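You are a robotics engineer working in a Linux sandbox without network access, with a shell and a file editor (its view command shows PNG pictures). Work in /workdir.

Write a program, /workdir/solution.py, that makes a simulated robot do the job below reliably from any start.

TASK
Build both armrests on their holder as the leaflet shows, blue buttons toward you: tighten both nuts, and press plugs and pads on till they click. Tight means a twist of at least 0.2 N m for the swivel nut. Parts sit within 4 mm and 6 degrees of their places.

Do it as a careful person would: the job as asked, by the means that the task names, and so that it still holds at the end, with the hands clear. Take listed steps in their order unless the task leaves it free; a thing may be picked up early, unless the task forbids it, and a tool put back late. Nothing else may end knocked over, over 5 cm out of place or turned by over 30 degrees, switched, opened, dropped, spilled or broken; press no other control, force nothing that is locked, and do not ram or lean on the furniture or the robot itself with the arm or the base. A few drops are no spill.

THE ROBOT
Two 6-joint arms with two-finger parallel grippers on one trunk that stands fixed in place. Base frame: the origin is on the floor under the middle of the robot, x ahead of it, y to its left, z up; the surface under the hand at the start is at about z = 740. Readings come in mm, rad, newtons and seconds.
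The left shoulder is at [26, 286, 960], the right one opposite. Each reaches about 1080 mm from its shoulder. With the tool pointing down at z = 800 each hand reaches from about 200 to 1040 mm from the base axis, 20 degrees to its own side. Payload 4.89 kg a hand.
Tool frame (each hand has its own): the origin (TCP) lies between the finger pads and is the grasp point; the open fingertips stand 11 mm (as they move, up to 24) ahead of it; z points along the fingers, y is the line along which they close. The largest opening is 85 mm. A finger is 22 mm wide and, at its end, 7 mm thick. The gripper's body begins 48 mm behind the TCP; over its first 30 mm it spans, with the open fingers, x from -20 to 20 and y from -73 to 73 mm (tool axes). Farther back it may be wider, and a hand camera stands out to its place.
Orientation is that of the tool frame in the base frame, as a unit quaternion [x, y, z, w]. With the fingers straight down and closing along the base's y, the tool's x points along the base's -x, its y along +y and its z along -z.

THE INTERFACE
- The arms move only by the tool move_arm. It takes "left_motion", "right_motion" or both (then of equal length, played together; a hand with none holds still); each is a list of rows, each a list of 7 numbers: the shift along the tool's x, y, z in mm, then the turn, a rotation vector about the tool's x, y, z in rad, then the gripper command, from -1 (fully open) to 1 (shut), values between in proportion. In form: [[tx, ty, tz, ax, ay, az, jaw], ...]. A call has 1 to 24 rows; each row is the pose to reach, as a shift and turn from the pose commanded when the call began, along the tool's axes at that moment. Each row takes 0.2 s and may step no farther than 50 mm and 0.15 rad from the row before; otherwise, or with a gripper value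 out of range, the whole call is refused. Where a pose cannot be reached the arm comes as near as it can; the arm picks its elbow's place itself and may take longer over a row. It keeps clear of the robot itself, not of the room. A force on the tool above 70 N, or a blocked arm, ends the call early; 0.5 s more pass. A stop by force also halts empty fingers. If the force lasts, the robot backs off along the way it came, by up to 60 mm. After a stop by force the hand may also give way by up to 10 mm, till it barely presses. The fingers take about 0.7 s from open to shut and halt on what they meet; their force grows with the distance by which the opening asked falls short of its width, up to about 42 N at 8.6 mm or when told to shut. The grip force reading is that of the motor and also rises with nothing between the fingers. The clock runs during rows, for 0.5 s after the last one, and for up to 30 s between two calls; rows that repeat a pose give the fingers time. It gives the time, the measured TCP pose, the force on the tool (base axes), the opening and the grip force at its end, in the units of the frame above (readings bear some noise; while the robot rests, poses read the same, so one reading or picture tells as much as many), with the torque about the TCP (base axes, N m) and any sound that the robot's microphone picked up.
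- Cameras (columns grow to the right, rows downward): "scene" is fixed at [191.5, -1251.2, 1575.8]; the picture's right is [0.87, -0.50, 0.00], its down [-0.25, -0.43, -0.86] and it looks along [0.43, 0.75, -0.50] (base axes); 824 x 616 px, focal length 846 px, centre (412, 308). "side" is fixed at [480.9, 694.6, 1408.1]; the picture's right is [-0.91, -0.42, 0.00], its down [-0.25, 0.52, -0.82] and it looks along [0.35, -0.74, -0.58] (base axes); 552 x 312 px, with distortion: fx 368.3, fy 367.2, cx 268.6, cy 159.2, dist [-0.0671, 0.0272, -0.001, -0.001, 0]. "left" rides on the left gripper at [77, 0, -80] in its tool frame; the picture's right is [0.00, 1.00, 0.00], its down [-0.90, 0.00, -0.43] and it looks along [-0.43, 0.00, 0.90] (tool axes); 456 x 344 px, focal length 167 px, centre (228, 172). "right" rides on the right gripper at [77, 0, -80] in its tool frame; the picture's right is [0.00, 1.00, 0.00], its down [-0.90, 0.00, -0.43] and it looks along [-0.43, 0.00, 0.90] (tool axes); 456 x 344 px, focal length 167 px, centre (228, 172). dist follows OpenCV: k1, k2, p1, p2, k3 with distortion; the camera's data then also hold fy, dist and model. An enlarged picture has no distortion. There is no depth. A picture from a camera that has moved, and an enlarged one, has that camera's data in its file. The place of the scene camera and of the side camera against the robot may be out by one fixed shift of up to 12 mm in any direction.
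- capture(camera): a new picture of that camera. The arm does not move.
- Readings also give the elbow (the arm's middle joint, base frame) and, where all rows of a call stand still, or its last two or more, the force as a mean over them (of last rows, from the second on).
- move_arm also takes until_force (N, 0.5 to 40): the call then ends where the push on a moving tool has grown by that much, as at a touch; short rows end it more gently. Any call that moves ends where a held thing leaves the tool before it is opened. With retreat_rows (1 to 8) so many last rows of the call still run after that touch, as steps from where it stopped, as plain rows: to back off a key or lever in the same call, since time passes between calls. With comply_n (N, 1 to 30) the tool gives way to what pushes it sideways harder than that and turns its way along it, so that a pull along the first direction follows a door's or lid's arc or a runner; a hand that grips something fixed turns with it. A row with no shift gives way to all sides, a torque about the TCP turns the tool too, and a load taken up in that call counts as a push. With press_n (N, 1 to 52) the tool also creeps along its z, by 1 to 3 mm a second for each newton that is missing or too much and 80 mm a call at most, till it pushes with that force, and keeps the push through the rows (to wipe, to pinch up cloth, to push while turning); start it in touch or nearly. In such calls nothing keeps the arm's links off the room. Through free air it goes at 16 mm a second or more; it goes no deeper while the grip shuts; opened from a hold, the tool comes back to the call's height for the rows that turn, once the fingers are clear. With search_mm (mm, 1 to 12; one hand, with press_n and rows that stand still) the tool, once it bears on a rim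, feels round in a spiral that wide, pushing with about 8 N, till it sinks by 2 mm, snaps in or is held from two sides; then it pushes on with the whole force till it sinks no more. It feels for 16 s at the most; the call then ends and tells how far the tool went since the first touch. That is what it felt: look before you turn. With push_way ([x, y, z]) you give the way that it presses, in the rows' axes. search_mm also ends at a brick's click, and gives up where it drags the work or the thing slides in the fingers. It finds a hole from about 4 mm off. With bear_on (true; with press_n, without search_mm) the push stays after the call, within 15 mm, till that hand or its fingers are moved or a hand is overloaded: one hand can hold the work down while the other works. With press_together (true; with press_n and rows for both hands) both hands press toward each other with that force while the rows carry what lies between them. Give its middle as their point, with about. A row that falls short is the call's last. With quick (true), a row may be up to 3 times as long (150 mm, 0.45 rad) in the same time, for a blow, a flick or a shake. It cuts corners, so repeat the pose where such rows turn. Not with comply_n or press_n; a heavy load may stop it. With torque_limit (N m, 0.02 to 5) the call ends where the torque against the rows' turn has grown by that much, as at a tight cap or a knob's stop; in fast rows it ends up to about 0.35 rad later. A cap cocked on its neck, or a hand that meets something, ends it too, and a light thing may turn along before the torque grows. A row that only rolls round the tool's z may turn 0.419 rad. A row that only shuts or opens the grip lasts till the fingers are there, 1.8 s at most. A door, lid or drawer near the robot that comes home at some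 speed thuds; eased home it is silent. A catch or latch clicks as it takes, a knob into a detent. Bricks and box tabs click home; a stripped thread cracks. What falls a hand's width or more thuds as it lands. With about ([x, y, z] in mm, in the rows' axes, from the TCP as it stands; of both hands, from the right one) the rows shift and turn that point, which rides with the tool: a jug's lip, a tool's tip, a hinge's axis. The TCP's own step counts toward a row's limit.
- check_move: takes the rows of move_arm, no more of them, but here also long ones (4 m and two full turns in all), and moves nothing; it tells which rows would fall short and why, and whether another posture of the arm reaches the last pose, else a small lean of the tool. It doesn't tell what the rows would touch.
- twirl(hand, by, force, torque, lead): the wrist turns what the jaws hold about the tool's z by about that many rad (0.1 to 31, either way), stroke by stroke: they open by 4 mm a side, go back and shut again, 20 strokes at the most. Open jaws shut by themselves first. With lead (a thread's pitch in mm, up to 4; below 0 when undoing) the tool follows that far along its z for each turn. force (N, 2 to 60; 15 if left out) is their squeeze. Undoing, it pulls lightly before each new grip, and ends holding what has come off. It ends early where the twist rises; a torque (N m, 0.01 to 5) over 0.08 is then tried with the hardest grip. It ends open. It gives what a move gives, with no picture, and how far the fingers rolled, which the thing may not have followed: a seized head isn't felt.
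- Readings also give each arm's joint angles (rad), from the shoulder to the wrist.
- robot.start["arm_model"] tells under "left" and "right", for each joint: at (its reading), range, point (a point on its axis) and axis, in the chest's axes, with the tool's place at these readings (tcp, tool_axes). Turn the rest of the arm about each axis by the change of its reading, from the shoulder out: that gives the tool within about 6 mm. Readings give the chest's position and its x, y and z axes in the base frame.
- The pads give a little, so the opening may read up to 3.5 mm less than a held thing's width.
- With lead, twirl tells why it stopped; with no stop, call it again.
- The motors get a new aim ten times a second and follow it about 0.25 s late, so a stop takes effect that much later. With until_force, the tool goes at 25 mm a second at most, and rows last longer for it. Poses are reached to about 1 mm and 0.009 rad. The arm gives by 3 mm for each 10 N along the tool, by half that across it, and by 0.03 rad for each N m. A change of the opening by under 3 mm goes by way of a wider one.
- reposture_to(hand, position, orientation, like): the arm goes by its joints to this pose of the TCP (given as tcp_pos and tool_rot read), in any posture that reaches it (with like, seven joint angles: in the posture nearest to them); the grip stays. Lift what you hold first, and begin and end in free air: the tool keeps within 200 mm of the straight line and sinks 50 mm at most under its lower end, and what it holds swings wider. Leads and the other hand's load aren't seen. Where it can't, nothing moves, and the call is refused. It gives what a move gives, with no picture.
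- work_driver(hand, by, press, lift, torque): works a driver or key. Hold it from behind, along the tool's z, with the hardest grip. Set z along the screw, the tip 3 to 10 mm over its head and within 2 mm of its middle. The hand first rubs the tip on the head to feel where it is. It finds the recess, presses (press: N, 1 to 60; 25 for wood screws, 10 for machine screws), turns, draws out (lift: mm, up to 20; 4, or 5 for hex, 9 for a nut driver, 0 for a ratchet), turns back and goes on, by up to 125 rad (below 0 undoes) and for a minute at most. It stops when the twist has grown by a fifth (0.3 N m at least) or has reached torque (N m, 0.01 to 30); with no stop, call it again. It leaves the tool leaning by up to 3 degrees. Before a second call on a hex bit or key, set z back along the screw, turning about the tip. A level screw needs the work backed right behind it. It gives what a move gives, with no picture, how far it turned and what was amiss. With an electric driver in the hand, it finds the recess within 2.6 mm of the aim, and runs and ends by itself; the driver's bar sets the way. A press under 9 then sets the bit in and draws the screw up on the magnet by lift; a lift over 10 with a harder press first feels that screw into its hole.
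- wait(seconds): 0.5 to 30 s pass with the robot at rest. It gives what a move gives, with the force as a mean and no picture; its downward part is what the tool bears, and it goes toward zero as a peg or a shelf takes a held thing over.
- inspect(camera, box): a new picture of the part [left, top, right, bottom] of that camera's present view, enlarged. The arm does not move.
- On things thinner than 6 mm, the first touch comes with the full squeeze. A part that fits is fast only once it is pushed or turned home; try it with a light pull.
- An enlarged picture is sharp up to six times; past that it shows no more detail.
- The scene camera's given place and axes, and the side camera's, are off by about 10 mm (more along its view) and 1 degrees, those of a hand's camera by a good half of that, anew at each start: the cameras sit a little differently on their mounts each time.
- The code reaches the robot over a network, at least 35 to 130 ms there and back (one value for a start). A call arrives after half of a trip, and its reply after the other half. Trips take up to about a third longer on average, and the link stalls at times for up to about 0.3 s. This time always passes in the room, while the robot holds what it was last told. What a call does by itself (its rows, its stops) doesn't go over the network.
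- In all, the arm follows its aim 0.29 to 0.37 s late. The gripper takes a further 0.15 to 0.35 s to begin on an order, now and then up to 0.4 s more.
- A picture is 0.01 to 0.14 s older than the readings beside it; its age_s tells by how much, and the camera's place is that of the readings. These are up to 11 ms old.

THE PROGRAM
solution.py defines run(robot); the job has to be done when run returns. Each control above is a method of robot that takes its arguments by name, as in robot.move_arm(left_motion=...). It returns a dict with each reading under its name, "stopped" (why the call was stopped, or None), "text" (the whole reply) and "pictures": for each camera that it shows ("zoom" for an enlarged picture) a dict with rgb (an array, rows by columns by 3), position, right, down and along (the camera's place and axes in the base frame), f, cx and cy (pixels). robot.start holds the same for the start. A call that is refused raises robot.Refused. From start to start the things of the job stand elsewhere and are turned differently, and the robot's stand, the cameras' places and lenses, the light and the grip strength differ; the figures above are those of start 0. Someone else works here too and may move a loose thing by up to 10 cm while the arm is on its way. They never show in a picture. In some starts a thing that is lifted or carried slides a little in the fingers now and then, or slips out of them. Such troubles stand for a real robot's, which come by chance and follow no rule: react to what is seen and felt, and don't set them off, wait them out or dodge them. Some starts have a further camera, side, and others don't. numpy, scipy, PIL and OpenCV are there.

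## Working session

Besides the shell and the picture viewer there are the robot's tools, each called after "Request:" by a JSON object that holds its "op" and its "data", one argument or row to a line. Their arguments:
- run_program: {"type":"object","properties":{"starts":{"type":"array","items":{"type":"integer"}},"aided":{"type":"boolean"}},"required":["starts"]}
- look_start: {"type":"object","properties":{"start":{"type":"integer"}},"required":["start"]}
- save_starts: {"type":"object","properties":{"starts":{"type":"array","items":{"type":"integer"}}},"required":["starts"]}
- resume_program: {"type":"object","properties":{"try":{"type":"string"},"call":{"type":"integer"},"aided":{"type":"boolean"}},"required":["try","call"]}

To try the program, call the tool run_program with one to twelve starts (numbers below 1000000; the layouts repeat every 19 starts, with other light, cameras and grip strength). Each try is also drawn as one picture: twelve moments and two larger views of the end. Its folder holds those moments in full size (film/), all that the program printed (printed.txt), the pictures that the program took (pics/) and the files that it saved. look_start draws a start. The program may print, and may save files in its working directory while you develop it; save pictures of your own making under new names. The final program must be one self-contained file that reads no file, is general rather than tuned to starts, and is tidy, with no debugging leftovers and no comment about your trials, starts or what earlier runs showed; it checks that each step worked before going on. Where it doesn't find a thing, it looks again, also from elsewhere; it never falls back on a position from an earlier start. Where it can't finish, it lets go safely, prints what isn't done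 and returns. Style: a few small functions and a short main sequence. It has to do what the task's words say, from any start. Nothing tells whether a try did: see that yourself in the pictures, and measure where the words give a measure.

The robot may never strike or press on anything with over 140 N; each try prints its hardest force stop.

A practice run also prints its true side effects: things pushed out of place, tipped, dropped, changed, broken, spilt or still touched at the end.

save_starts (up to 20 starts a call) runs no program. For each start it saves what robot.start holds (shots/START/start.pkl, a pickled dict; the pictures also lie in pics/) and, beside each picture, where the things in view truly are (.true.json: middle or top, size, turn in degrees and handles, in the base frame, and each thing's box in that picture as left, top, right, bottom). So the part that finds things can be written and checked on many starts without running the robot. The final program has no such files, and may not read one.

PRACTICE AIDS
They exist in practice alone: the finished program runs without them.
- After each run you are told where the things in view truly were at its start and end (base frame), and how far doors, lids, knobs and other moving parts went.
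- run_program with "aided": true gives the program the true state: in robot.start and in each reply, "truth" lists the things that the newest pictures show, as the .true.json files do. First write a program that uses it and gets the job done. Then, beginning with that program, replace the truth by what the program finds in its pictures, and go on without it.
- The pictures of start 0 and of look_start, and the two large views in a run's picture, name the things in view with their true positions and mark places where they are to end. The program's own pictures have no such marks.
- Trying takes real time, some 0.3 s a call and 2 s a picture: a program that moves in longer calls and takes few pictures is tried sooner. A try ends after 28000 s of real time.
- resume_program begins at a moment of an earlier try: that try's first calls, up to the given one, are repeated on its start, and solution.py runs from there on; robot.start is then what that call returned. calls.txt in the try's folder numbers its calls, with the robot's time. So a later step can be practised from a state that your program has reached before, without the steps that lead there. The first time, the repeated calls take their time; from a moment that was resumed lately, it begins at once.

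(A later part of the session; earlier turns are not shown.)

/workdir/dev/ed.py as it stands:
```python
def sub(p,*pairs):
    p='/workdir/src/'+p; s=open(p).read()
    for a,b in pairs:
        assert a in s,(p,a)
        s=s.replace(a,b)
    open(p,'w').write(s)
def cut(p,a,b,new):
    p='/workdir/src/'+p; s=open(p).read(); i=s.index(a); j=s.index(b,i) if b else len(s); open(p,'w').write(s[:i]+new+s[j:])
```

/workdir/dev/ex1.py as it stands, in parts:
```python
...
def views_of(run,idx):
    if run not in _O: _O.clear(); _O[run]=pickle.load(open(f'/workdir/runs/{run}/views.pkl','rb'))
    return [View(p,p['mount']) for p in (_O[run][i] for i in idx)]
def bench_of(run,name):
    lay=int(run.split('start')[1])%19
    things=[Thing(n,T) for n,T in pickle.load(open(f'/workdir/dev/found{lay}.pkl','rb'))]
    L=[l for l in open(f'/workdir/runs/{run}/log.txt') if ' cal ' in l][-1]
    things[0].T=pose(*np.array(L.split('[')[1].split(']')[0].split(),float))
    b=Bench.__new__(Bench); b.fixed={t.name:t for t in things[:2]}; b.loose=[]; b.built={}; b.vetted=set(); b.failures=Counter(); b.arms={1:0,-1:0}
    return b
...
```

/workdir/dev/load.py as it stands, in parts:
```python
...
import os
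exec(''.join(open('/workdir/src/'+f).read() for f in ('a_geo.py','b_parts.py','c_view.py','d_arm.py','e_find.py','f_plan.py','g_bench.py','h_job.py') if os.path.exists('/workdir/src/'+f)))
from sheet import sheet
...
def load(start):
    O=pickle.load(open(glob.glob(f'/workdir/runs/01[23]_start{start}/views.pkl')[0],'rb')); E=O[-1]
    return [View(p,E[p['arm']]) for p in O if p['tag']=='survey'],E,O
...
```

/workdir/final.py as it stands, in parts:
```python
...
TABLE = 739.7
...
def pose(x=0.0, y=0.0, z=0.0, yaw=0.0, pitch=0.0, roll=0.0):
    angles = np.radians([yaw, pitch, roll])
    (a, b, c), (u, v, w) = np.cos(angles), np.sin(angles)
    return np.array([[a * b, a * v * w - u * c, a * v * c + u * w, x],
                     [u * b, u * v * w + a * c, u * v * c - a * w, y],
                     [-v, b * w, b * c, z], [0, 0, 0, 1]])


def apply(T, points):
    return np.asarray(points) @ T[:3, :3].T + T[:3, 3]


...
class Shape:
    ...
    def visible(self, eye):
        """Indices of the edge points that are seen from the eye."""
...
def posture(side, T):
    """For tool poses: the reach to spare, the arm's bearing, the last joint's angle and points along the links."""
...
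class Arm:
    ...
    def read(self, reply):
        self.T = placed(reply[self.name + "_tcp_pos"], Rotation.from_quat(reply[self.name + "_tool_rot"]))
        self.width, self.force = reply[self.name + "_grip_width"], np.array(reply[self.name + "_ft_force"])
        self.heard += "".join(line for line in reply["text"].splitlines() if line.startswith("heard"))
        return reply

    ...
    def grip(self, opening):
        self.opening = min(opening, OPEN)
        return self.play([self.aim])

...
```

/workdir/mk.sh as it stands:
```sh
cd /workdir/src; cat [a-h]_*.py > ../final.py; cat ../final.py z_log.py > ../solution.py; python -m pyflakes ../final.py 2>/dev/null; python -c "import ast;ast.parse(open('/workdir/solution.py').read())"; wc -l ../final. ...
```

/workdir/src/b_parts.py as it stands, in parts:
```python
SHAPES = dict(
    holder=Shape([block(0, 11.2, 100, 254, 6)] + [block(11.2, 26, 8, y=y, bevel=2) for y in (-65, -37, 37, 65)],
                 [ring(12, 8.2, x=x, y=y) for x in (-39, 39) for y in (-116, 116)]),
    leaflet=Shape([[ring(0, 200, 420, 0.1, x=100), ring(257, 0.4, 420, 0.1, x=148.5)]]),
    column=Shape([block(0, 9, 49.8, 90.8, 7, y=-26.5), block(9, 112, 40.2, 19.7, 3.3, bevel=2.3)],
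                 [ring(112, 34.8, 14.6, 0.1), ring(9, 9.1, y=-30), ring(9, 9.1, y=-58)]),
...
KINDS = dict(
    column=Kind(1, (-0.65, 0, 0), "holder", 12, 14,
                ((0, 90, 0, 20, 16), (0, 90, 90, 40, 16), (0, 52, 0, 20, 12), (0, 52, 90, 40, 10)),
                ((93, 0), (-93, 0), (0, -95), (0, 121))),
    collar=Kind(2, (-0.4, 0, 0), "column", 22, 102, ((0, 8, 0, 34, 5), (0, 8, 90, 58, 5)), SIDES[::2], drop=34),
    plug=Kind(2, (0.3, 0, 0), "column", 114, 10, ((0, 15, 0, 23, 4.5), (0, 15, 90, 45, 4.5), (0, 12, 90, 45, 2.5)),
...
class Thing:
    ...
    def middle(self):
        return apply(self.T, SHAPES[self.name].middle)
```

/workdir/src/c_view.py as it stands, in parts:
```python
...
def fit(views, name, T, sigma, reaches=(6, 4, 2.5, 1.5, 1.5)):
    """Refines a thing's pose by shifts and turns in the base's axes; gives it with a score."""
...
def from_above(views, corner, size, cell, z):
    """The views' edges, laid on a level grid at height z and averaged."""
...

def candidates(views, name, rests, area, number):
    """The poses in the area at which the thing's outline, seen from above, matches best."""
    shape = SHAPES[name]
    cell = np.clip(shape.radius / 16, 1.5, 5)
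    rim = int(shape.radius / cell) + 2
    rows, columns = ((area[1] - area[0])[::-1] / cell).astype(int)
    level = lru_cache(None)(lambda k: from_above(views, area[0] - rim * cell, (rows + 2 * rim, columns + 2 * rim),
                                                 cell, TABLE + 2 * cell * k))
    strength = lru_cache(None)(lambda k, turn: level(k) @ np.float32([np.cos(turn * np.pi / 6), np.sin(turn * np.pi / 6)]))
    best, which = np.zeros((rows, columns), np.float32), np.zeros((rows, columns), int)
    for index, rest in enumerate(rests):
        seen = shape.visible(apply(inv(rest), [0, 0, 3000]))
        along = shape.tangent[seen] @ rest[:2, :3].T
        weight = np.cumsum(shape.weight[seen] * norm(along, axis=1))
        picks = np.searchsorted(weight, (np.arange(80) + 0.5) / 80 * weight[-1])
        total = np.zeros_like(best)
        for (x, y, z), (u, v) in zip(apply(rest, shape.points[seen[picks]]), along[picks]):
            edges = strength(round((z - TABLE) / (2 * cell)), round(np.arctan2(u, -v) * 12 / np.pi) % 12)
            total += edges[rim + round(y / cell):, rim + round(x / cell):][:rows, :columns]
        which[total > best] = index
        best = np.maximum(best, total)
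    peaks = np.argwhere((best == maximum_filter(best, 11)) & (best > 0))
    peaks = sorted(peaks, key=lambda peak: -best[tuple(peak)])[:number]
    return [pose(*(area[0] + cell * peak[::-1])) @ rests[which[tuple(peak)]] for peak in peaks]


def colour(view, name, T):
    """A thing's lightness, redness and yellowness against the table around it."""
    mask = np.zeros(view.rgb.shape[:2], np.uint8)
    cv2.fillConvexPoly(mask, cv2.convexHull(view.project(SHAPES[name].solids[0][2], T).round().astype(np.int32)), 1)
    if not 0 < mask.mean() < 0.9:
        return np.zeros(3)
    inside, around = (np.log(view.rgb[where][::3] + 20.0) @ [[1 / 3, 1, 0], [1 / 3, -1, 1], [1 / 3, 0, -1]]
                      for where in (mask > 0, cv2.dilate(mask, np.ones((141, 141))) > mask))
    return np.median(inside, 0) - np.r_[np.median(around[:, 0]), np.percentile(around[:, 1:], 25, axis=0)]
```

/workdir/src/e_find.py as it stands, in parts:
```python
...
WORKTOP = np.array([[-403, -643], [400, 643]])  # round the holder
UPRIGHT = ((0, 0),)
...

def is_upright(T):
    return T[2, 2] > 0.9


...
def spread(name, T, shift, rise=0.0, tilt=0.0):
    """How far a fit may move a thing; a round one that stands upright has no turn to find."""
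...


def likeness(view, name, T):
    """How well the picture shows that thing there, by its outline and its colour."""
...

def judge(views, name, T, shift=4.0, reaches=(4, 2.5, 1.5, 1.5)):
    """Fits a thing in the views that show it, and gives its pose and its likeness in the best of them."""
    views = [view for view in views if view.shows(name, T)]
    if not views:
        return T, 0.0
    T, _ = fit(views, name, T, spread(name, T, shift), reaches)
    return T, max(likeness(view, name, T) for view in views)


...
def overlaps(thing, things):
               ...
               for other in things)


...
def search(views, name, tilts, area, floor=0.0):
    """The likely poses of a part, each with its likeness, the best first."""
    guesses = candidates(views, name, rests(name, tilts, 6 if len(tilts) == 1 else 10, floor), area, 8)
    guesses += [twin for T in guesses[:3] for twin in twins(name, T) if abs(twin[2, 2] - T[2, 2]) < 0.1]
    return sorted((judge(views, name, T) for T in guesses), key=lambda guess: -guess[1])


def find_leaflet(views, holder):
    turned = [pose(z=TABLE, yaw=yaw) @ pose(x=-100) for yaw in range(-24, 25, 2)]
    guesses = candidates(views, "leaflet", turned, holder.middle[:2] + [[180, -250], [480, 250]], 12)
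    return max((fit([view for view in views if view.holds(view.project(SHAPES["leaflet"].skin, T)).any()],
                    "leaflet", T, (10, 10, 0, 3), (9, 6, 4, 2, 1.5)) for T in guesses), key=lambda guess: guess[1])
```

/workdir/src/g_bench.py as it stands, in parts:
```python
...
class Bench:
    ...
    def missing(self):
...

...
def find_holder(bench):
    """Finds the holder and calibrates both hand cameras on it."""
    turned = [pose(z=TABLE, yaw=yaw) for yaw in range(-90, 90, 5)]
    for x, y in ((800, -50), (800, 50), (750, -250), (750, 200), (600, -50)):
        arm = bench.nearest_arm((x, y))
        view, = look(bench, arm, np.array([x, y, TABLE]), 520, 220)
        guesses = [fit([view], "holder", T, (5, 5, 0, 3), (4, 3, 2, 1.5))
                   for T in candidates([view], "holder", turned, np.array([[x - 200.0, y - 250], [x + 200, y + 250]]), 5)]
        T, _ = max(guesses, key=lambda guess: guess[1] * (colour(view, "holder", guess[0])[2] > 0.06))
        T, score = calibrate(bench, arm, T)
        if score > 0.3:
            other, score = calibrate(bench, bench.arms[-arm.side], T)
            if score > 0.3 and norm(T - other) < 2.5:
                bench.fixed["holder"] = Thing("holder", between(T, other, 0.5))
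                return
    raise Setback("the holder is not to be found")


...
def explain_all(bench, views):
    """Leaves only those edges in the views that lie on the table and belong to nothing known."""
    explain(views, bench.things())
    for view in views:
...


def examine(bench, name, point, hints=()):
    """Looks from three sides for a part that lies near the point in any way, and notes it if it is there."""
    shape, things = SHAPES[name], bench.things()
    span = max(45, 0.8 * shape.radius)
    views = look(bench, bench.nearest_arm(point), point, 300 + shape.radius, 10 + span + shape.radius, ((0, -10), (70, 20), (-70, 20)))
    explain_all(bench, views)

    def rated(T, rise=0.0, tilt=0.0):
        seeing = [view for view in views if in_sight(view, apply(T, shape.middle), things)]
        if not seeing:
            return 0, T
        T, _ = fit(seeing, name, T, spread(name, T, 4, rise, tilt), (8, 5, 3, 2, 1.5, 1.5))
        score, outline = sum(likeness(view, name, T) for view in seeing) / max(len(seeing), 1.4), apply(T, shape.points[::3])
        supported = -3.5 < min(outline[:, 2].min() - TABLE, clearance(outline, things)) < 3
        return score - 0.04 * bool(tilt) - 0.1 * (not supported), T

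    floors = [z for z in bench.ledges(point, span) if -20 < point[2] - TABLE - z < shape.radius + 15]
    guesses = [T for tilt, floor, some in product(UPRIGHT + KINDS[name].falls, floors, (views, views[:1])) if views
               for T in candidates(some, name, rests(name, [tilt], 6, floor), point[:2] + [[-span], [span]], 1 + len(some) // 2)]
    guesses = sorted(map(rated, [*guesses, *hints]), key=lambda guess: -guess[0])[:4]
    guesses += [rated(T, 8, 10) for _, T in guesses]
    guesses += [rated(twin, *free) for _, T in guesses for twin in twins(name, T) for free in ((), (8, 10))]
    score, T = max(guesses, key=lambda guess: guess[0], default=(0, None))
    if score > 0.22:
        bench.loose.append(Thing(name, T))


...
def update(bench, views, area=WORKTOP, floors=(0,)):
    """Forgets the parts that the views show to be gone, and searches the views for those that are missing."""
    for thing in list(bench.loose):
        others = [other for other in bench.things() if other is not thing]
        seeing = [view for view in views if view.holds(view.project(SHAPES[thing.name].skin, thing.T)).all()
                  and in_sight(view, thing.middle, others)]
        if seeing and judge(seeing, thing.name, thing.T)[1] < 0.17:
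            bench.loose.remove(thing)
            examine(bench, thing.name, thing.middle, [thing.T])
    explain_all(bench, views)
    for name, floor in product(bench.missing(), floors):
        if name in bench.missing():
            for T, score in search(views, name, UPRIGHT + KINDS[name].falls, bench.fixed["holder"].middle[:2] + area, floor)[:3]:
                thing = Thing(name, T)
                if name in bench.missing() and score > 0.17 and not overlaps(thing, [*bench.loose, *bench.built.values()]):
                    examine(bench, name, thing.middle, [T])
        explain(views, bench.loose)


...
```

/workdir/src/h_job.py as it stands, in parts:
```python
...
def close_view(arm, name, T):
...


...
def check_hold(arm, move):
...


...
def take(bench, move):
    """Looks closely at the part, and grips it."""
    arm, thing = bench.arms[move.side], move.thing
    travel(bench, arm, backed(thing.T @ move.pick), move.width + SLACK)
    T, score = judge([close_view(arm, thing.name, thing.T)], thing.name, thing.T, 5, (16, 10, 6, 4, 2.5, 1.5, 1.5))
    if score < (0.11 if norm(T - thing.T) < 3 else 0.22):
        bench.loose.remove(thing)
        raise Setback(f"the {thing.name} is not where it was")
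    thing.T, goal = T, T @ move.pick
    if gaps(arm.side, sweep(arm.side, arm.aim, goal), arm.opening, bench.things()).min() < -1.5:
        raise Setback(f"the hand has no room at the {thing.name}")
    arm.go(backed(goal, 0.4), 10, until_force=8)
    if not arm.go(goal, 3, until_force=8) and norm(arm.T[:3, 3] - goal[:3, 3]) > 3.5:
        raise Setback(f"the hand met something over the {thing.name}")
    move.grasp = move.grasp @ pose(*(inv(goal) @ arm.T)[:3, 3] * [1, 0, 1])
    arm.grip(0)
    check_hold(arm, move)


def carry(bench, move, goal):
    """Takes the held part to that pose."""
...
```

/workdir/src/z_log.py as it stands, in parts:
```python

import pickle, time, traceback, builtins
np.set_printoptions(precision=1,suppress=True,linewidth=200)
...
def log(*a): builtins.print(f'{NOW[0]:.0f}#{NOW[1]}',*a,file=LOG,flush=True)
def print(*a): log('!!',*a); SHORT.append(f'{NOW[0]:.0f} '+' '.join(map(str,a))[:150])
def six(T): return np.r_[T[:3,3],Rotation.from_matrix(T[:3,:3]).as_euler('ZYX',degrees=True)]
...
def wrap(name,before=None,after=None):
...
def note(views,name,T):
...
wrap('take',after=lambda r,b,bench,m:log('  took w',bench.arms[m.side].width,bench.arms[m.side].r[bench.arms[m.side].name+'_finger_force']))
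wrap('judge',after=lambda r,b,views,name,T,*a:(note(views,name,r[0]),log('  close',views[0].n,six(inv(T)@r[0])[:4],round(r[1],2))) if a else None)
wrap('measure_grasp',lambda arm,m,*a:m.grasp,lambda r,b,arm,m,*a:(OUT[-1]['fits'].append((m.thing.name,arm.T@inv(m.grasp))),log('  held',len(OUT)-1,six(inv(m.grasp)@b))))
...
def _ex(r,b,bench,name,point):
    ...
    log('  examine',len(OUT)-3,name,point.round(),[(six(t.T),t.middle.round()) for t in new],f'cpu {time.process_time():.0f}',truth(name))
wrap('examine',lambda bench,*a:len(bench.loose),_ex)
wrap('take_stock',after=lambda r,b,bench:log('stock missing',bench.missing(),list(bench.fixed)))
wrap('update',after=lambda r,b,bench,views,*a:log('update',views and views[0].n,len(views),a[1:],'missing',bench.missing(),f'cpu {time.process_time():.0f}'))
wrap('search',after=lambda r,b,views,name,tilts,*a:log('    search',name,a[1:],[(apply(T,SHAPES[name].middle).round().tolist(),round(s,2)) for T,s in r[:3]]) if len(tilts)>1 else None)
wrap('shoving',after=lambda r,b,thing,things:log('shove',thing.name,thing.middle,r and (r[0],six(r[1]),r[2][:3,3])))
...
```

```bash
cd /workdir && export OMP_NUM_THREADS=1 OPENBLAS_NUM_THREADS=1 && python - <<'E'
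exec(open('dev/ed.py').read())
cut('c_view.py','def candidates(','def colour(','''def candidates(views, name, groups, area, number, each=0):
    """The poses in the area at which the thing's outline, seen from above, matches best: that number of them, and
    those that are best in each group of its ways to lie."""
    shape, found = SHAPES[name], []
    cell = np.clip(shape.radius / 16, 1.5, 5)
    rim = int(shape.radius / cell) + 2
    rows, columns = ((area[1] - area[0])[::-1] / cell).astype(int)
    level = lru_cache(None)(lambda k: from_above(views, area[0] - rim * cell, (rows + 2 * rim, columns + 2 * rim),
                                                 cell, TABLE + 2 * cell * k))
    strength = lru_cache(None)(lambda k, turn: level(k) @ np.float32([np.cos(turn * np.pi / 6), np.sin(turn * np.pi / 6)]))
    for rests in groups:
        best, which = np.zeros((rows, columns), np.float32), np.zeros((rows, columns), int)
        for index, rest in enumerate(rests):
            seen = shape.visible(apply(inv(rest), [0, 0, 3000]))
            along = shape.tangent[seen] @ rest[:2, :3].T
            weight = np.cumsum(shape.weight[seen] * norm(along, axis=1))
            picks = np.searchsorted(weight, (np.arange(80) + 0.5) / 80 * weight[-1])
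            total = np.zeros_like(best)
            for (x, y, z), (u, v) in zip(apply(rest, shape.points[seen[picks]]), along[picks]):
                edges = strength(round((z - TABLE) / (2 * cell)), round(np.arctan2(u, -v) * 12 / np.pi) % 12)
                total += edges[rim + round(y / cell):, rim + round(x / cell):][:rows, :columns]
            which[total > best] = index
            best = np.maximum(best, total)
        peaks = sorted(map(tuple, np.argwhere((best == maximum_filter(best, 11)) & (best > 0))), key=lambda peak: -best[peak])
        found += [(-best[peak], rank, pose(*(area[0] + cell * np.array(peak[::-1]))) @ rests[which[peak]])
                  for rank, peak in enumerate(peaks[:number])]
    found.sort(key=lambda guess: guess[0])
    DBG[:] = found
    return [T for k, (_, rank, T) in enumerate(found) if k < number or rank < each]


DBG = []
''')
E
cat > /tmp/c.py <<'E'
__name__='x'
exec(open('/workdir/dev/ex1.py').read())
def groups(name,tilts,step,floor=0): return [g for t in tilts for R in [rests(name,[t],step,floor)] for g in np.array_split(R,min(4,len(R)))]
run='020_start9'; vs=views_of(run,range(60,63)); name='column'; point=np.array([475,-527,763.]); span=60
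for some in (vs,vs[:1]):
  candidates(some,name,groups(name,UPRIGHT+KINDS[name].falls,6),point[:2]+[[-span],[span]],3,1)
  for s0,r,T in DBG[:6]:
        T2,s=fit(vs,name,T,(4,4,0,4,0,0),(8,5,3,2,1.5,1.5))
        print(round(-s0,1),r,apply(T,SHAPES[name].middle),T[:3,2].round(2),T[:3,1].round(2),round(s,2))
  print()
run='020_start17'; name='plate'; b=bench_of(run,name)
things=[Thing(n,T) for n,T in pickle.load(open(f'/workdir/dev/found17.pkl','rb'))]
b.loose=[t for t in things[2:] if not (t.name=='plate' and t.middle[1]<0)]
sv=views_of(run,range(40,44)); explain_all(b,sv)
candidates(sv,name,groups(name,UPRIGHT+KINDS[name].falls,10),b.fixed['holder'].middle[:2]+WORKTOP,8,1)
for s0,r,T in DBG[:8]: print(round(-s0,1),r,apply(T,SHAPES[name].middle),T[:3,2].round(2),round(judge(sv,name,T)[1],2))
for tilt in ((0,90),):
  for yaw in (175,180,185,-5,0,5):
    T=pose(783,-362,0,yaw)@rests(name,[tilt],360)[0]; T,s=judge(sv,name,T); print(yaw,apply(T,SHAPES[name].middle),T[:3,2].round(2),round(s,2))
E
python /tmp/c.py
```

```text
16.2 0 [ 452.3 -521.7  762.6] [-1.   0.1 -0.1] [0.1 1.  0. ] 0.22
15.8 0 [ 443.  -531.   762.6] [-1.   0.  -0.1] [-0. -1.  0.] 0.14
15.4 0 [ 475.6 -526.4  762.6] [ 0.1  1.  -0.1] [ 1.  -0.1  0. ] 0.48
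15.4 0 [ 443.  -531.   762.6] [-1.   0.1 -0.1] [-0.1 -1.   0. ] 0.17
14.8 0 [ 526.9 -535.7  762.6] [ 0.1  1.  -0.1] [-1.   0.1  0. ] 0.25
14.7 0 [ 475.6 -582.3  780.8] [-1.   0.1 -0.1] [ 0.1 -0.  -1. ] 0.1

23.2 0 [ 452.3 -521.7  762.6] [-1.   0.1 -0.1] [-0.1 -1.   0. ] 0.24
23.1 0 [ 452.3 -521.7  762.6] [-1.   0.1 -0.1] [0.1 1.  0. ] 0.22
18.2 0 [ 447.6 -526.4  762.6] [-1.   0.  -0.1] [-0. -1.  0.] 0.14
17.4 0 [ 475.6 -535.7  762.6] [ 0.1  1.  -0.1] [ 1.  -0.1  0. ] 0.21
16.8 0 [ 452.3 -526.4  762.6] [-1.   0.  -0.1] [0. 1. 0.] 0.22
16.6 0 [ 466.3 -568.3  795.7] [0. 0. 1.] [0.8 0.6 0. ] 0.06

21.6 0 [ 810.8 -295.7  763.4] [0. 1. 0.] 0.06
21.0 1 [ 848.7 -295.7  763.4] [0. 1. 0.] 0.07
17.2 2 [ 839.2 -234.2  763.4] [0. 1. 0.] 0.01
16.8 0 [ 782.4 -366.8  749.3] [ 0.  -0.4 -0.9] 0.08
16.2 0 [ 782.4 -371.5  749.3] [ 0.   0.4 -0.9] 0.12
15.2 0 [ 706.6 -120.5  763.4] [ 1. -0.  0.] 0.0
15.1 0 [ 697.1 -148.9  763.4] [-1.  0.  0.] 0.02
15.0 0 [ 782.4 -371.5  748.7] [ 0. -0. -1.] 0.14
175 [ 782.6 -362.   763.4] [0. 1. 0.] 0.34
180 [ 782.6 -362.   763.4] [0. 1. 0.] 0.34
185 [ 781.9 -363.4  763.4] [-0.1  1.   0. ] 0.15
-5 [ 783.4 -361.4  763.4] [-0.1 -1.   0. ] 0.19
0 [ 782.  -361.4  763.4] [-0. -1.  0.] 0.18
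5 [ 782.4 -363.1  763.4] [ 0.1 -1.   0. ] 0.16
```

```bash
cd /workdir && export OMP_NUM_THREADS=1 OPENBLAS_NUM_THREADS=1 && python - <<'E'
exec(open('dev/ed.py').read())
sub('c_view.py',("    DBG[:] = found\n",""),("\n\nDBG = []\n","\n\n"),
("def candidates(views, name, groups, area, number, each=0):","def candidates(views, name, groups, area, number):"),
("""matches best: that number of them, and
    those that are best in each group of its ways to lie.""","""matches best: that number of them, and
    the best in each group of its ways to lie."""),("k < number or rank < each","k < number or rank == 0"))
sub('e_find.py',('''def is_upright(T):''','''def grouped_rests(name, tilts, step, floor):
    return [group for tilt in tilts for group in np.array_split(rests(name, [tilt], step, floor), 4 if any(tilt) else 1)]


def is_upright(T):'''),
("""    guesses = candidates(views, name, rests(name, tilts, 6 if""","""    guesses = candidates(views, name, grouped_rests(name, tilts, 6 if"""),
("""    return sorted((judge(views, name, T) for T in guesses), key=lambda guess: -guess[1])
""","""    found = []
    for T, score in sorted((judge(views, name, T) for T in guesses), key=lambda guess: -guess[1]):
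        if all(norm(apply(T - other, SHAPES[name].middle)) > 15 for other, _ in found):
            found.append((T, score))
    return found
"""),
('candidates(views, "leaflet", turned,','candidates(views, "leaflet", [turned],'))
sub('g_bench.py',('candidates([view], "holder", turned,','candidates([view], "holder", [turned],'),
("""    guesses = [T for tilt, floor, some in product(UPRIGHT + KINDS[name].falls, floors, (views, views[:1])) if views
               for T in candidates(some, name, rests(name, [tilt], 6, floor), point[:2] + [[-span], [span]], 1 + len(some) // 2)]
""","""    groups = [group for floor in floors for group in grouped_rests(name, UPRIGHT + KINDS[name].falls, 6, floor)]
    guesses = candidates(views, name, groups, point[:2] + [[-span], [span]], 8) if views else []
"""),
("""            for T, score in search(views, name, UPRIGHT + KINDS[name].falls, bench.fixed["holder"].middle[:2] + area, floor)[:3]:
                thing = Thing(name, T)
                if name in bench.missing() and score > 0.17 and not overlaps(thing, [*bench.loose, *bench.built.values()]):
                    examine(bench, name, thing.middle, [T])
""","""            found = search(views, name, UPRIGHT + KINDS[name].falls, bench.fixed["holder"].middle[:2] + area, floor)
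            found = [(T, score) for T, score in found if not overlaps(Thing(name, T), [*bench.loose, *bench.built.values()])]
            for (T, score), least in zip(found, (0.17 if floor else 0.11, 0.17, 0.17)):
                if name in bench.missing() and score > least:
                    examine(bench, name, Thing(name, T).middle, [T])
"""))
E
tail -c 900 src/c_view.py | head -12; time python dev/ex1.py | grep start; cat > /tmp/c.py <<'E'
__name__='x'
exec(open('/workdir/dev/ex1.py').read())
run='020_start17'; name='plate'; b=bench_of(run,name)
things=[Thing(n,T) for n,T in pickle.load(open(f'/workdir/dev/found17.pkl','rb'))]
b.loose=[t for t in things[2:] if not (t.name=='plate' and t.middle[1]<0)]
for idx in (range(40,44),range(44,59)):
    sv=views_of(run,idx); explain_all(b,sv); t=time.process_time()
    for T,s in search(sv,name,UPRIGHT+KINDS[name].falls,b.fixed['holder'].middle[:2]+WORKTOP)[:4]: print(apply(T,SHAPES[name].middle),T[:3,2],round(s,2))
    print(time.process_time()-t)
E
python /tmp/c.py
```

```text
*(area[0] + cell * np.array(peak[::-1]))) @ rests[which[peak]])
                  for rank, peak in enumerate(peaks[:number])]
    found.sort(key=lambda guess: guess[0])
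    return [T for k, (_, rank, T) in enumerate(found) if k < number or rank == 0]


def colour(view, name, T):
    """A thing's lightness, redness and yellowness against the table around it."""
    mask = np.zeros(view.rgb.shape[:2], np.uint8)
    cv2.fillConvexPoly(mask, cv2.convexHull(view.project(SHAPES[name].solids[0][2], T).round().astype(np.int32)), 1)
    if not 0 < mask.mean() < 0.9:
        return np.zeros(3)
020_start9 [array([ 494.8, -585.8,  765.5,   83.3,  -87. ,  180. ])]
020_start18 [array([534.6, 169.4, 771.2,  17.4,   0. , 180. ])]
020_start18 [array([478.7, 129.3, 771.2,  30.8,   0. , 180. ])]
[ 781.5 -371.4  748.7] [ 0.  0. -1.] 0.14
[ 847.9 -293.8  763.4] [0. 1. 0.] 0.07
[ 811.5 -293.5  763.4] [0. 1. 0.] 0.06
[ 700.9 -148.8  763.4] [-1.  0.  0.] 0.02
3.6408543289999997
[797.8  -3.2 763.4] [-1.  0.  0.] 0.13
[ 781.7 -371.2  748.7] [ 0.  0. -1.] 0.13
[ 839.5 -293.7  763.4] [0. 1. 0.] 0.07
[ 905.2 -221.1  748.7] [ 0.  0. -1.] 0.05
4.9268290089999995
real	0m22.093s
user	0m21.809s
sys	0m0.405s
```

```bash
cd /workdir && export OMP_NUM_THREADS=1 OPENBLAS_NUM_THREADS=1 && python - <<'E'
exec(open('dev/ed.py').read())
sub('h_job.py',("""    T, score = judge([close_view(arm, thing.name, thing.T)], thing.name, thing.T, 5, (16, 10, 6, 4, 2.5, 1.5, 1.5))
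    if score < (0.11 if norm(T - thing.T) < 3 else 0.22):
""","""    view = close_view(arm, thing.name, thing.T)
    T, score = fit([view], thing.name, thing.T, spread(thing.name, thing.T, 5), (16, 10, 6, 4, 2.5, 1.5, 1.5))
    if score < 0.13 or (norm(T - thing.T) > 3 and likeness(view, thing.name, T) < 0.22):
"""),
("""    arm.grip(0)
    check_hold(arm, move)
""","""    arm.grip(0)
    if arm.width > 6 and not is_upright(thing.T):
        move.width = arm.width
    check_hold(arm, move)
"""))
sub('e_find.py',("def judge(views, name, T, shift=4.0, reaches=(4, 2.5, 1.5, 1.5)):","def judge(views, name, T):"),
("spread(name, T, shift), reaches)","spread(name, T, 4), (4, 2.5, 1.5, 1.5))"))
sub('z_log.py',("wrap('judge',after=lambda r,b,views,name,T,*a:(note(views,name,r[0]),log('  close',views[0].n,six(inv(T)@r[0])[:4],round(r[1],2))) if a else None)",
"wrap('fit',after=lambda r,b,views,name,T,*a:(note(views,name,r[0]),log('  close',views[0].n,six(inv(T)@r[0])[:4],round(r[1],2))) if a[1:] and a[1][0]==16 else None)"),
("wrap('examine',lambda bench,*a:len(bench.loose),_ex)","wrap('examine',lambda bench,*a:len(bench.loose),lambda r,b,bench,name,point,*a:_ex(r,b,bench,name,point))"),
("round(s,2)) for T,s in r[:3]","round(float(s),2)) for T,s in r[:3]"),
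("import pickle, time, traceback, builtins","import pickle, time, traceback, builtins, warnings; warnings.simplefilter('ignore')"))
E
grep -v search runs/020_start2/log.txt | sed -n '/drop nut/,/drop plug/p' | cut -c1-200; grep -v search runs/020_start2/log.txt | sed -n '/drop plate/,$p' | cut -c1-200 | head -50 | grep -v -E "lower|close|took"
```

```text
298#134 ==== drop nut
307#137   close 46 [-0.4  0.2  0.   0. ] 0.31
314#140   took w 26.0 34.9
320#142 drop at [ 758.3 -587.7  857.2  -29.8   42.1    7.7]
359#159   examine 51 nut [ 832. -660.  747.] [(array([ 833.2, -660.7,  753.4,   84. ,    0. ,  180. ]), array([ 833., -661.,  747.]))] cpu 90 [([517.0, 248.0, 747.0], [26.0, 26.0, 14.0])]
359#159 update 47 4 () missing [] cpu 91
359#159 restage nut arm-1 cost 34 w25.5 L60/45 from [ 833.2 -660.7  753.4   84.     0.   180. ] to [ 801.1 -562.9  755.   -76.    68.9  -44. ]
373#161   close 54 [-0.3  0.4  0.   0. ] 0.3
380#164   took w 25.3 34.9
387#167   held 55 [ 1.6  0.   2.7  0.1 -2.5 -0.1]
391#169     lower -1.8 [0.2 0.5] F [ 0.4 -0.1 -0.1] 
407#178   examine 56 nut [ 807. -566.  757.] [(array([ 805. , -558.4,  750.9, -118.7,    3.8,  -89.5]), array([ 811., -562.,  751.]))] cpu 102 [([517.0, 248.0, 747.0], [26.0, 26.0, 14.0])]
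407#178 shove nut [ 811.  -561.7  751. ] (-1, array([ 804.1, -535.3,  769.2, -120. ,  -20. , -180. ]), array([ 854.1, -621.9,  769.2]))
452#193   examine 59 nut [ 857. -639.  751.] [(array([ 861.3, -608. ,  750.8,  -87. ,    1.9,  -90.7]), array([ 868., -608.,  751.]))] cpu 112 [([517.0, 248.0, 747.0], [26.0, 26.0, 14.0])]
452#193 shove nut [ 868.1 -607.6  750.8] (-1, array([ 863.5, -581.4,  766.9, -150. ,    0. , -180. ]), array([ 880.9, -679.9,  766.9]))
496#208   examine 62 nut [ 883. -697.  751.] [(array([ 889.8, -696.8,  752.5,   80.7,   -0. ,   90. ]), array([ 897., -698.,  753.]))] cpu 122 [([517.0, 248.0, 747.0], [26.0, 26.0, 14.0])]
496#208 shove nut [ 896.6 -697.9  752.5] (-1, array([ 909.5, -675.6,  767.4,  120. ,    0. ,  180. ]), array([ 859.5, -762.2,  767.4]))
536#222   examine 65 nut [ 852. -777.  753.] [(array([ 883.7, -778.2,  751.2,   34.8,    0.2,  -89.7]), array([ 880., -773.,  751.]))] cpu 131 [([517.0, 248.0, 747.0], [26.0, 26.0, 14.0])]
536#222 restage nut arm-1 cost 27 w25.5 L30/60 from [ 883.7 -778.2  751.2   34.8    0.2  -89.7] to [ 781.  -766.1  739.7  150.     0.     0. ]
546#225   close 68 [ 0.  0.  1. -0.] 0.3
554#228   took w 25.2 34.9
562#231   held 69 [-2.6  0.  -0.1 -0.1  0.  -0. ]
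566#233     lower -0.5 [0.7 0.4] F [-0.9 -0.8  0.5] stop
583#242   examine 70 nut [ 781. -766.  747.] [(array([ 781.9, -765.3,  739.7,   12. ,    0. ,    0. ]), array([ 782., -765.,  747.]))] cpu 139 [([517.0, 248.0, 747.0], [26.0, 26.0, 14.0])]
583#242 !! nut OK 285
583#242 ==== drop plug
802#331 ==== drop plate
824#338 drop at [ 769.3 -447.6  917.2    0.    -0.3  -55.1]
826#339     right [ 769.3 -428.8  930.4] w 73.5  ['heard: thud'] 
852#355   examine 104 plate [ 771. -537.  749.] [(array([ 770.9, -537.5,  757.9, -179.9,    0. ,  157. ]), array([ 771., -534.,  749.]))] cpu 198 [([1027.0, 101.0, 749.0], [48.0, 150.0, 19.0]), ([771.
852#355 update 100 4 () missing [] cpu 199
852#355 restage plate arm-1 cost 62 w48 L37/75 from [ 770.9 -537.5  757.9 -179.9    0.   157. ] to [ 760.3 -429.3  811.7   -0.    75.    -0. ]
879#363   held 108 [  0.2   0.    0.8  -2.4   0.9 -10.9]
884#365     right [ 740.5 -430.3  862. ] w 49.4 stopped in row 7 (right hand): the arm was blocked (forearm on something outside); the commanded pose is now the measured one [] 1
890#368   held 109 [-2.2  0.   0.2 -0.  -0.1 -0.1]
901#374 !! something lies under the plate
911#382 update 110 4 () missing [] cpu 203
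911#382 restage plate arm-1 cost 72 w48 L37/75 from [ 770.9 -537.9  757.9  180.     0.   157. ] to [ 760.3 -429.3  811.7   -0.    75.    -0. ]
931#390   held 115 [  0.3   0.    1.1  -2.3   1.  -10.1]
935#392     right [ 740.8 -431.6  861. ] w 49.7 stopped in row 6 (right hand): the arm was blocked (forearm on something outside); the commanded pose is now the measured one [] 2
941#395   held 116 [-2.6  0.   1.2 -1.8 -0.2 -3.2]
952#401 !! something lies under the plate
962#409 update 117 4 () missing [] cpu 207
962#409 shove plate [ 770.5 -538.4  749.3] (-1, array([ 853.3, -568.6,  767.3, -120. ,    0. , -180. ]), array([ 759.3, -534.4,  767.3]))
1000#423   examine 121 plate [ 686. -508.  749.] [(array([ 686.7, -516.7,  757.9, -169.7,    0. ,  157. ]), array([ 686., -513.,  749.]))] cpu 216 [([1027.0, 101.0, 749.0], [48.0, 150.0, 19.0]), ([686
1000#423 restage plate arm-1 cost 78 w48 L45/65 from [ 686.7 -516.7  757.9 -169.7    0.   157. ] to [ 760.1 -454.3  811.7    0.    75.     0. ]
1028#433   held 125 [-0.1 -0.   2.4  1.2  2.3 -9.4]
1050#444   examine 126 plate [ 769. -454.  814.] [(array([ 727.7, -446.8,  738.7, -178.3,    0.2,    0.8]), array([ 728., -447.,  748.]))] cpu 225 [([1027.0, 101.0, 749.0], [48.0, 150.0, 19.0]), ([728
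1050#444 !! plate OK 247
1050#444 ==== drop column
1080#453 drop at [502.6 113.5 887.8   0.1  25.6  10.1]
1129#472   examine 134 nut [523. 254. 747.] [(array([522.5, 253.8, 739.7,   6. ,   0. ,   0. ]), array([523., 254., 747.]))] cpu 246 [([523.0, 253.0, 747.0], [26.0, 26.0, 14.0])]
1129#472 update 130 4 () missing ['column'] cpu 246
1149#483 Traceback (most recent call last):
  File "solution.py", line 1429, in run
    try: _run(robot)
         ~~~~^^^^^^^
  File "solution.py", line 1456, in _run
    look_again(bench,max(bench.arms.values(),key=lambda arm:norm(arm.T-parked(arm))).T[:3,3])
    ~~~~~~~~~~^^^^^^^^^^^^^^^^^^^^^^^^^^^^^^^^^^^^^^^^^^^^^^^^^^^^^^^^^^^^^^^^^^^^^^^^^^^^^^^
  File "solution.py", line 988, in look_again
```

```bash
cd /workdir && export OMP_NUM_THREADS=1 OPENBLAS_NUM_THREADS=1 && cat > /tmp/c.py <<'E'
exec(open('/workdir/dev/load.py').read())
S=pickle.load(open('/workdir/shots/2/start.pkl','rb'))
m=S['arm_model']['right']; print({k:v for k,v in m.items() if k!='joints'})
for j in m['joints']: print(j)
O=pickle.load(open('/workdir/runs/020_start2/views.pkl','rb'))
for i in (108,115,125):
    T=O[i]['tool']; print(six(T),T[:3,2]); r=posture(-1,T); print(r[:3]); print(r[3].round())
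print([l for l in open('/workdir/runs/020_start2/log.txt') if ' cal ' in l])
E
python /tmp/c.py; ls runs/020_start2/film runs/020_start2/pics | head -40
```

```text
{'at': [-0.13456, -0.09861, 0.0, 1.86035, 1.76156, 1.5708, -0.13456], 'range': [[-2.96706, 2.96706], [-1.65806, 1.95477], [0.0, 0.0], [0.03491, 2.86234], [-1.15192, 4.76475], [-2.96706, 2.96706], [-3.05433, 3.05433]], 'point': [[60.0, -420.0, 0.0], [78.5, -283.2, 0.0], [78.5, -283.2, 0.0], [19.5, -407.5, 422.9], [400.9, -459.1, 348.6], [417.9, -333.2, 348.6], [517.0, -346.7, 248.6]], 'axis': [[0.0, 0.0, 1.0], [0.1342, 0.991, 0.0], [0.0, 0.0, 0.0], [0.1342, 0.991, 0.0], [-0.1342, -0.991, 0.0], [-0.991, 0.1342, 0.0001], [-0.0001, 0.0, -1.0]], 'slides': [False, False, False, False, False, False, False], 'tcp': [517.0, -346.7, 106.5], 'tool_axes': [[-1.0, 0.0, 0.0001], [0.0, 1.0, 0.0], [-0.0001, 0.0, -1.0]]}
runs/020_start2/film:
00_0s.png
01_46s.png
02_75s.png
03_151s.png
04_191s.png
05_269s.png
06_349s.png
07_495s.png
08_614s.png
09_864s.png
10_1012s.png
11_1152s.png

runs/020_start2/pics:
000_left.json
000_left.png
000_right.json
000_right.png
000_scene.json
000_scene.png
000_side.json
000_side.png
004_zoom.json
004_zoom.png
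006_zoom.json
006_zoom.png
009_zoom.json
009_zoom.png
011_zoom.json
011_zoom.png
014_zoom.json
014_zoom.png
016_zoom.json
016_zoom.png
022_zoom.json
022_zoom.png
024_zoom.json
024_zoom.png
027_zoom.jsonTraceback (most recent call last):
  File "/tmp/c.py", line 4, in <module>
    for j in m['joints']: print(j)
             ~^^^^^^^^^^
KeyError: 'joints'
```

```bash
cd /workdir && export OMP_NUM_THREADS=1 OPENBLAS_NUM_THREADS=1 && sed -i '3,4d' /tmp/c.py && python /tmp/c.py; grep -c blocked runs/0*/log.txt | grep -v ':0'; grep -h blocked runs/0*/log.txt | cut -c1-170 | head
```

```text
[ 742.3 -429.4  859.3 -179.2   74.9 -179. ] [ 1.  -0.  -0.3]
(np.float64(394.3284299843215), np.float64(-18.427055336305088), np.float64(-5.166461674514755))
[[ 509. -428.  922.]
 [ 496. -424.  874.]
 [ 483. -420.  826.]
 [ 462. -483.  826.]
 [ 440. -547.  826.]
 [ 428. -543.  883.]
 [ 416. -539.  940.]
 [ 404. -535.  997.]
 [ 392. -531. 1054.]
 [ 380. -526. 1111.]
 [ 367. -522. 1168.]
 [ 355. -518. 1225.]]
[ 742.9 -427.7  860.4  179.9   74.7 -179.9] [ 1.  -0.  -0.3]
(np.float64(394.41216969319566), np.float64(-18.238920994156576), np.float64(-4.9358891645221945))
[[ 509. -427.  924.]
 [ 496. -423.  876.]
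 [ 483. -418.  828.]
 [ 462. -482.  828.]
 [ 441. -546.  828.]
 [ 429. -542.  885.]
 [ 416. -537.  942.]
 [ 404. -533.  999.]
 [ 392. -529. 1056.]
 [ 379. -525. 1112.]
 [ 367. -521. 1169.]
 [ 354. -517. 1226.]]
[ 746.  -454.7  834.6 -179.8   64.9 -179.9] [ 0.9  0.  -0.4]
(np.float64(397.95621362282117), np.float64(-20.91749302258995), np.float64(-9.29817507494846))
[[ 527. -455.  937.]
 [ 506. -447.  892.]
 [ 485. -439.  848.]
 [ 461. -502.  848.]
 [ 437. -564.  848.]
 [ 423. -559.  904.]
 [ 408. -553.  960.]
 [ 394. -548. 1017.]
 [ 380. -542. 1073.]
 [ 365. -537. 1129.]
 [ 351. -531. 1185.]
 [ 336. -526. 1242.]]
['26#13 cal right [ 749.7 -160.1  739.7   -0.2] 0.46 [-3.8 -3.4  0.9  0.5  0.3 -0.3]\n', '54#25 cal left [ 749.5 -159.8  739.7   -0.3] 0.53 [-0.2 -4.9 -4.7  0.4  0.4 -0.7]\n']
runs/020_start1/log.txt:1
runs/020_start2/log.txt:2
742#293     left [788.1 277.4 768.2] w 48.7 stopped in row 1 (left hand): the arm was blocked (forearm on something outside); the commanded pose is now the measured one [
884#365     right [ 740.5 -430.3  862. ] w 49.4 stopped in row 7 (right hand): the arm was blocked (forearm on something outside); the commanded pose is now the measured 
935#392     right [ 740.8 -431.6  861. ] w 49.7 stopped in row 6 (right hand): the arm was blocked (forearm on something outside); the commanded pose is now the measured 
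```

View /workdir/runs/020_start2/film/09_864s.png

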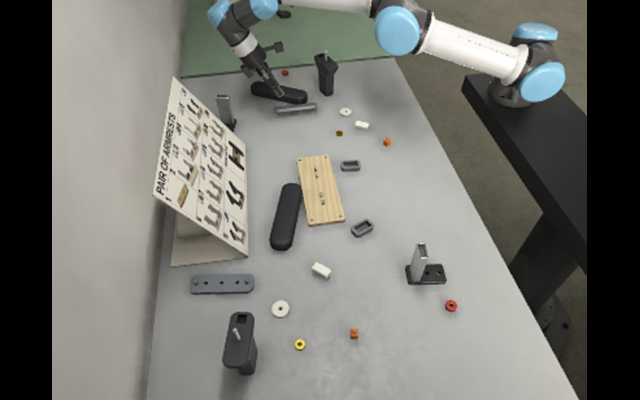

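```bash
cd /workdir && export OMP_NUM_THREADS=1 OPENBLAS_NUM_THREADS=1 && grep -B6 -A4 blocked runs/020_start1/log.txt | cut -c1-220; cat > /tmp/c.py <<'E'
exec(open('/workdir/dev/load.py').read())
O=pickle.load(open('/workdir/runs/020_start1/views.pkl','rb'))
T=O[95]['tool']; print(O[95]['t'],six(T),T[:3,2]); T[:3,3]=[788.1,277.4,768.2]; print(posture(1,T)[3].round()[:6])
import glob
low=[]
for f in glob.glob('/workdir/runs/0[12]*/views.pkl'):
    try: O=pickle.load(open(f,'rb'))
    except Exception: continue
    for p in O:
        if isinstance(p,dict) and 'tool' in p: low.append((round(posture(1 if p['arm']=='left' else -1,p['tool'])[3][:,2].min()),f.split('/')[3],round(p['t'])))
print(sorted(low)[:20])
E
python /tmp/c.py
```

```text
697#274   took w 48.8 24.2
704#277   held 91 [2.  0.  0.6 1.7 0.5 8.3]
707#279     lower 14.0 [-0.  -3.1] F [-0.3  1.  -0.6] 
724#288   examine 92 plate [796. 295. 814.] [(array([821.3, 303.7, 759.3,  32.8,   0. , 177.9]), array([822., 303., 750.]))] cpu 194 [([822.0, 304.0, 749.0], [48.0, 150.0, 19.0]), ([942.0, -290.0, 749.0], [48.0, 150.0, 1
724#288 restage plate arm1 cost 65 w48 L60/75 from [821.3 303.7 759.3  32.8   0.  177.9] to [515.4 342.5 792.3  30.   45.    0. ]
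735#290   close 95 [ 0.9 -0.2 -0.   0.1] 0.35
742#293     left [788.1 277.4 768.2] w 48.7 stopped in row 1 (left hand): the arm was blocked (forearm on something outside); the commanded pose is now the measured one [] 1
742#293   took w 48.7 24.2
754#297   held 96 [-0.5  0.   2.1  0.7  0.1 -2.7]
758#299     lower -1.6 [ 0.  -0.2] F [-0.3 -0.5  0.7] 
775#308   examine 97 plate [521. 346. 799.] [(array([ 509. ,  339. ,  740.3, -151.7,   -0. ,    1.4]), array([509., 339., 750.]))] cpu 203 [([509.0, 339.0, 749.0], [48.0, 150.0, 19.0]), ([942.0, -290.0, 749.0], [48.0, 15
735.0 [ 752.   254.2  807.5   36.   -59.9 -177.5] [ 0.7  0.5 -0.5]
[[625. 146. 890.]
 [592. 154. 853.]
 [558. 162. 817.]
 [574. 227. 817.]
 [589. 292. 817.]
 [562. 299. 868.]]Traceback (most recent call last):
  File "/tmp/c.py", line 10, in <module>
    if isinstance(p,dict) and 'tool' in p: low.append((round(posture(1 if p['arm']=='left' else -1,p['tool'])[3][:,2].min()),f.split('/')[3],round(p['t'])))
                                                                                                                                                   ~^^^^^
KeyError: 't'
```

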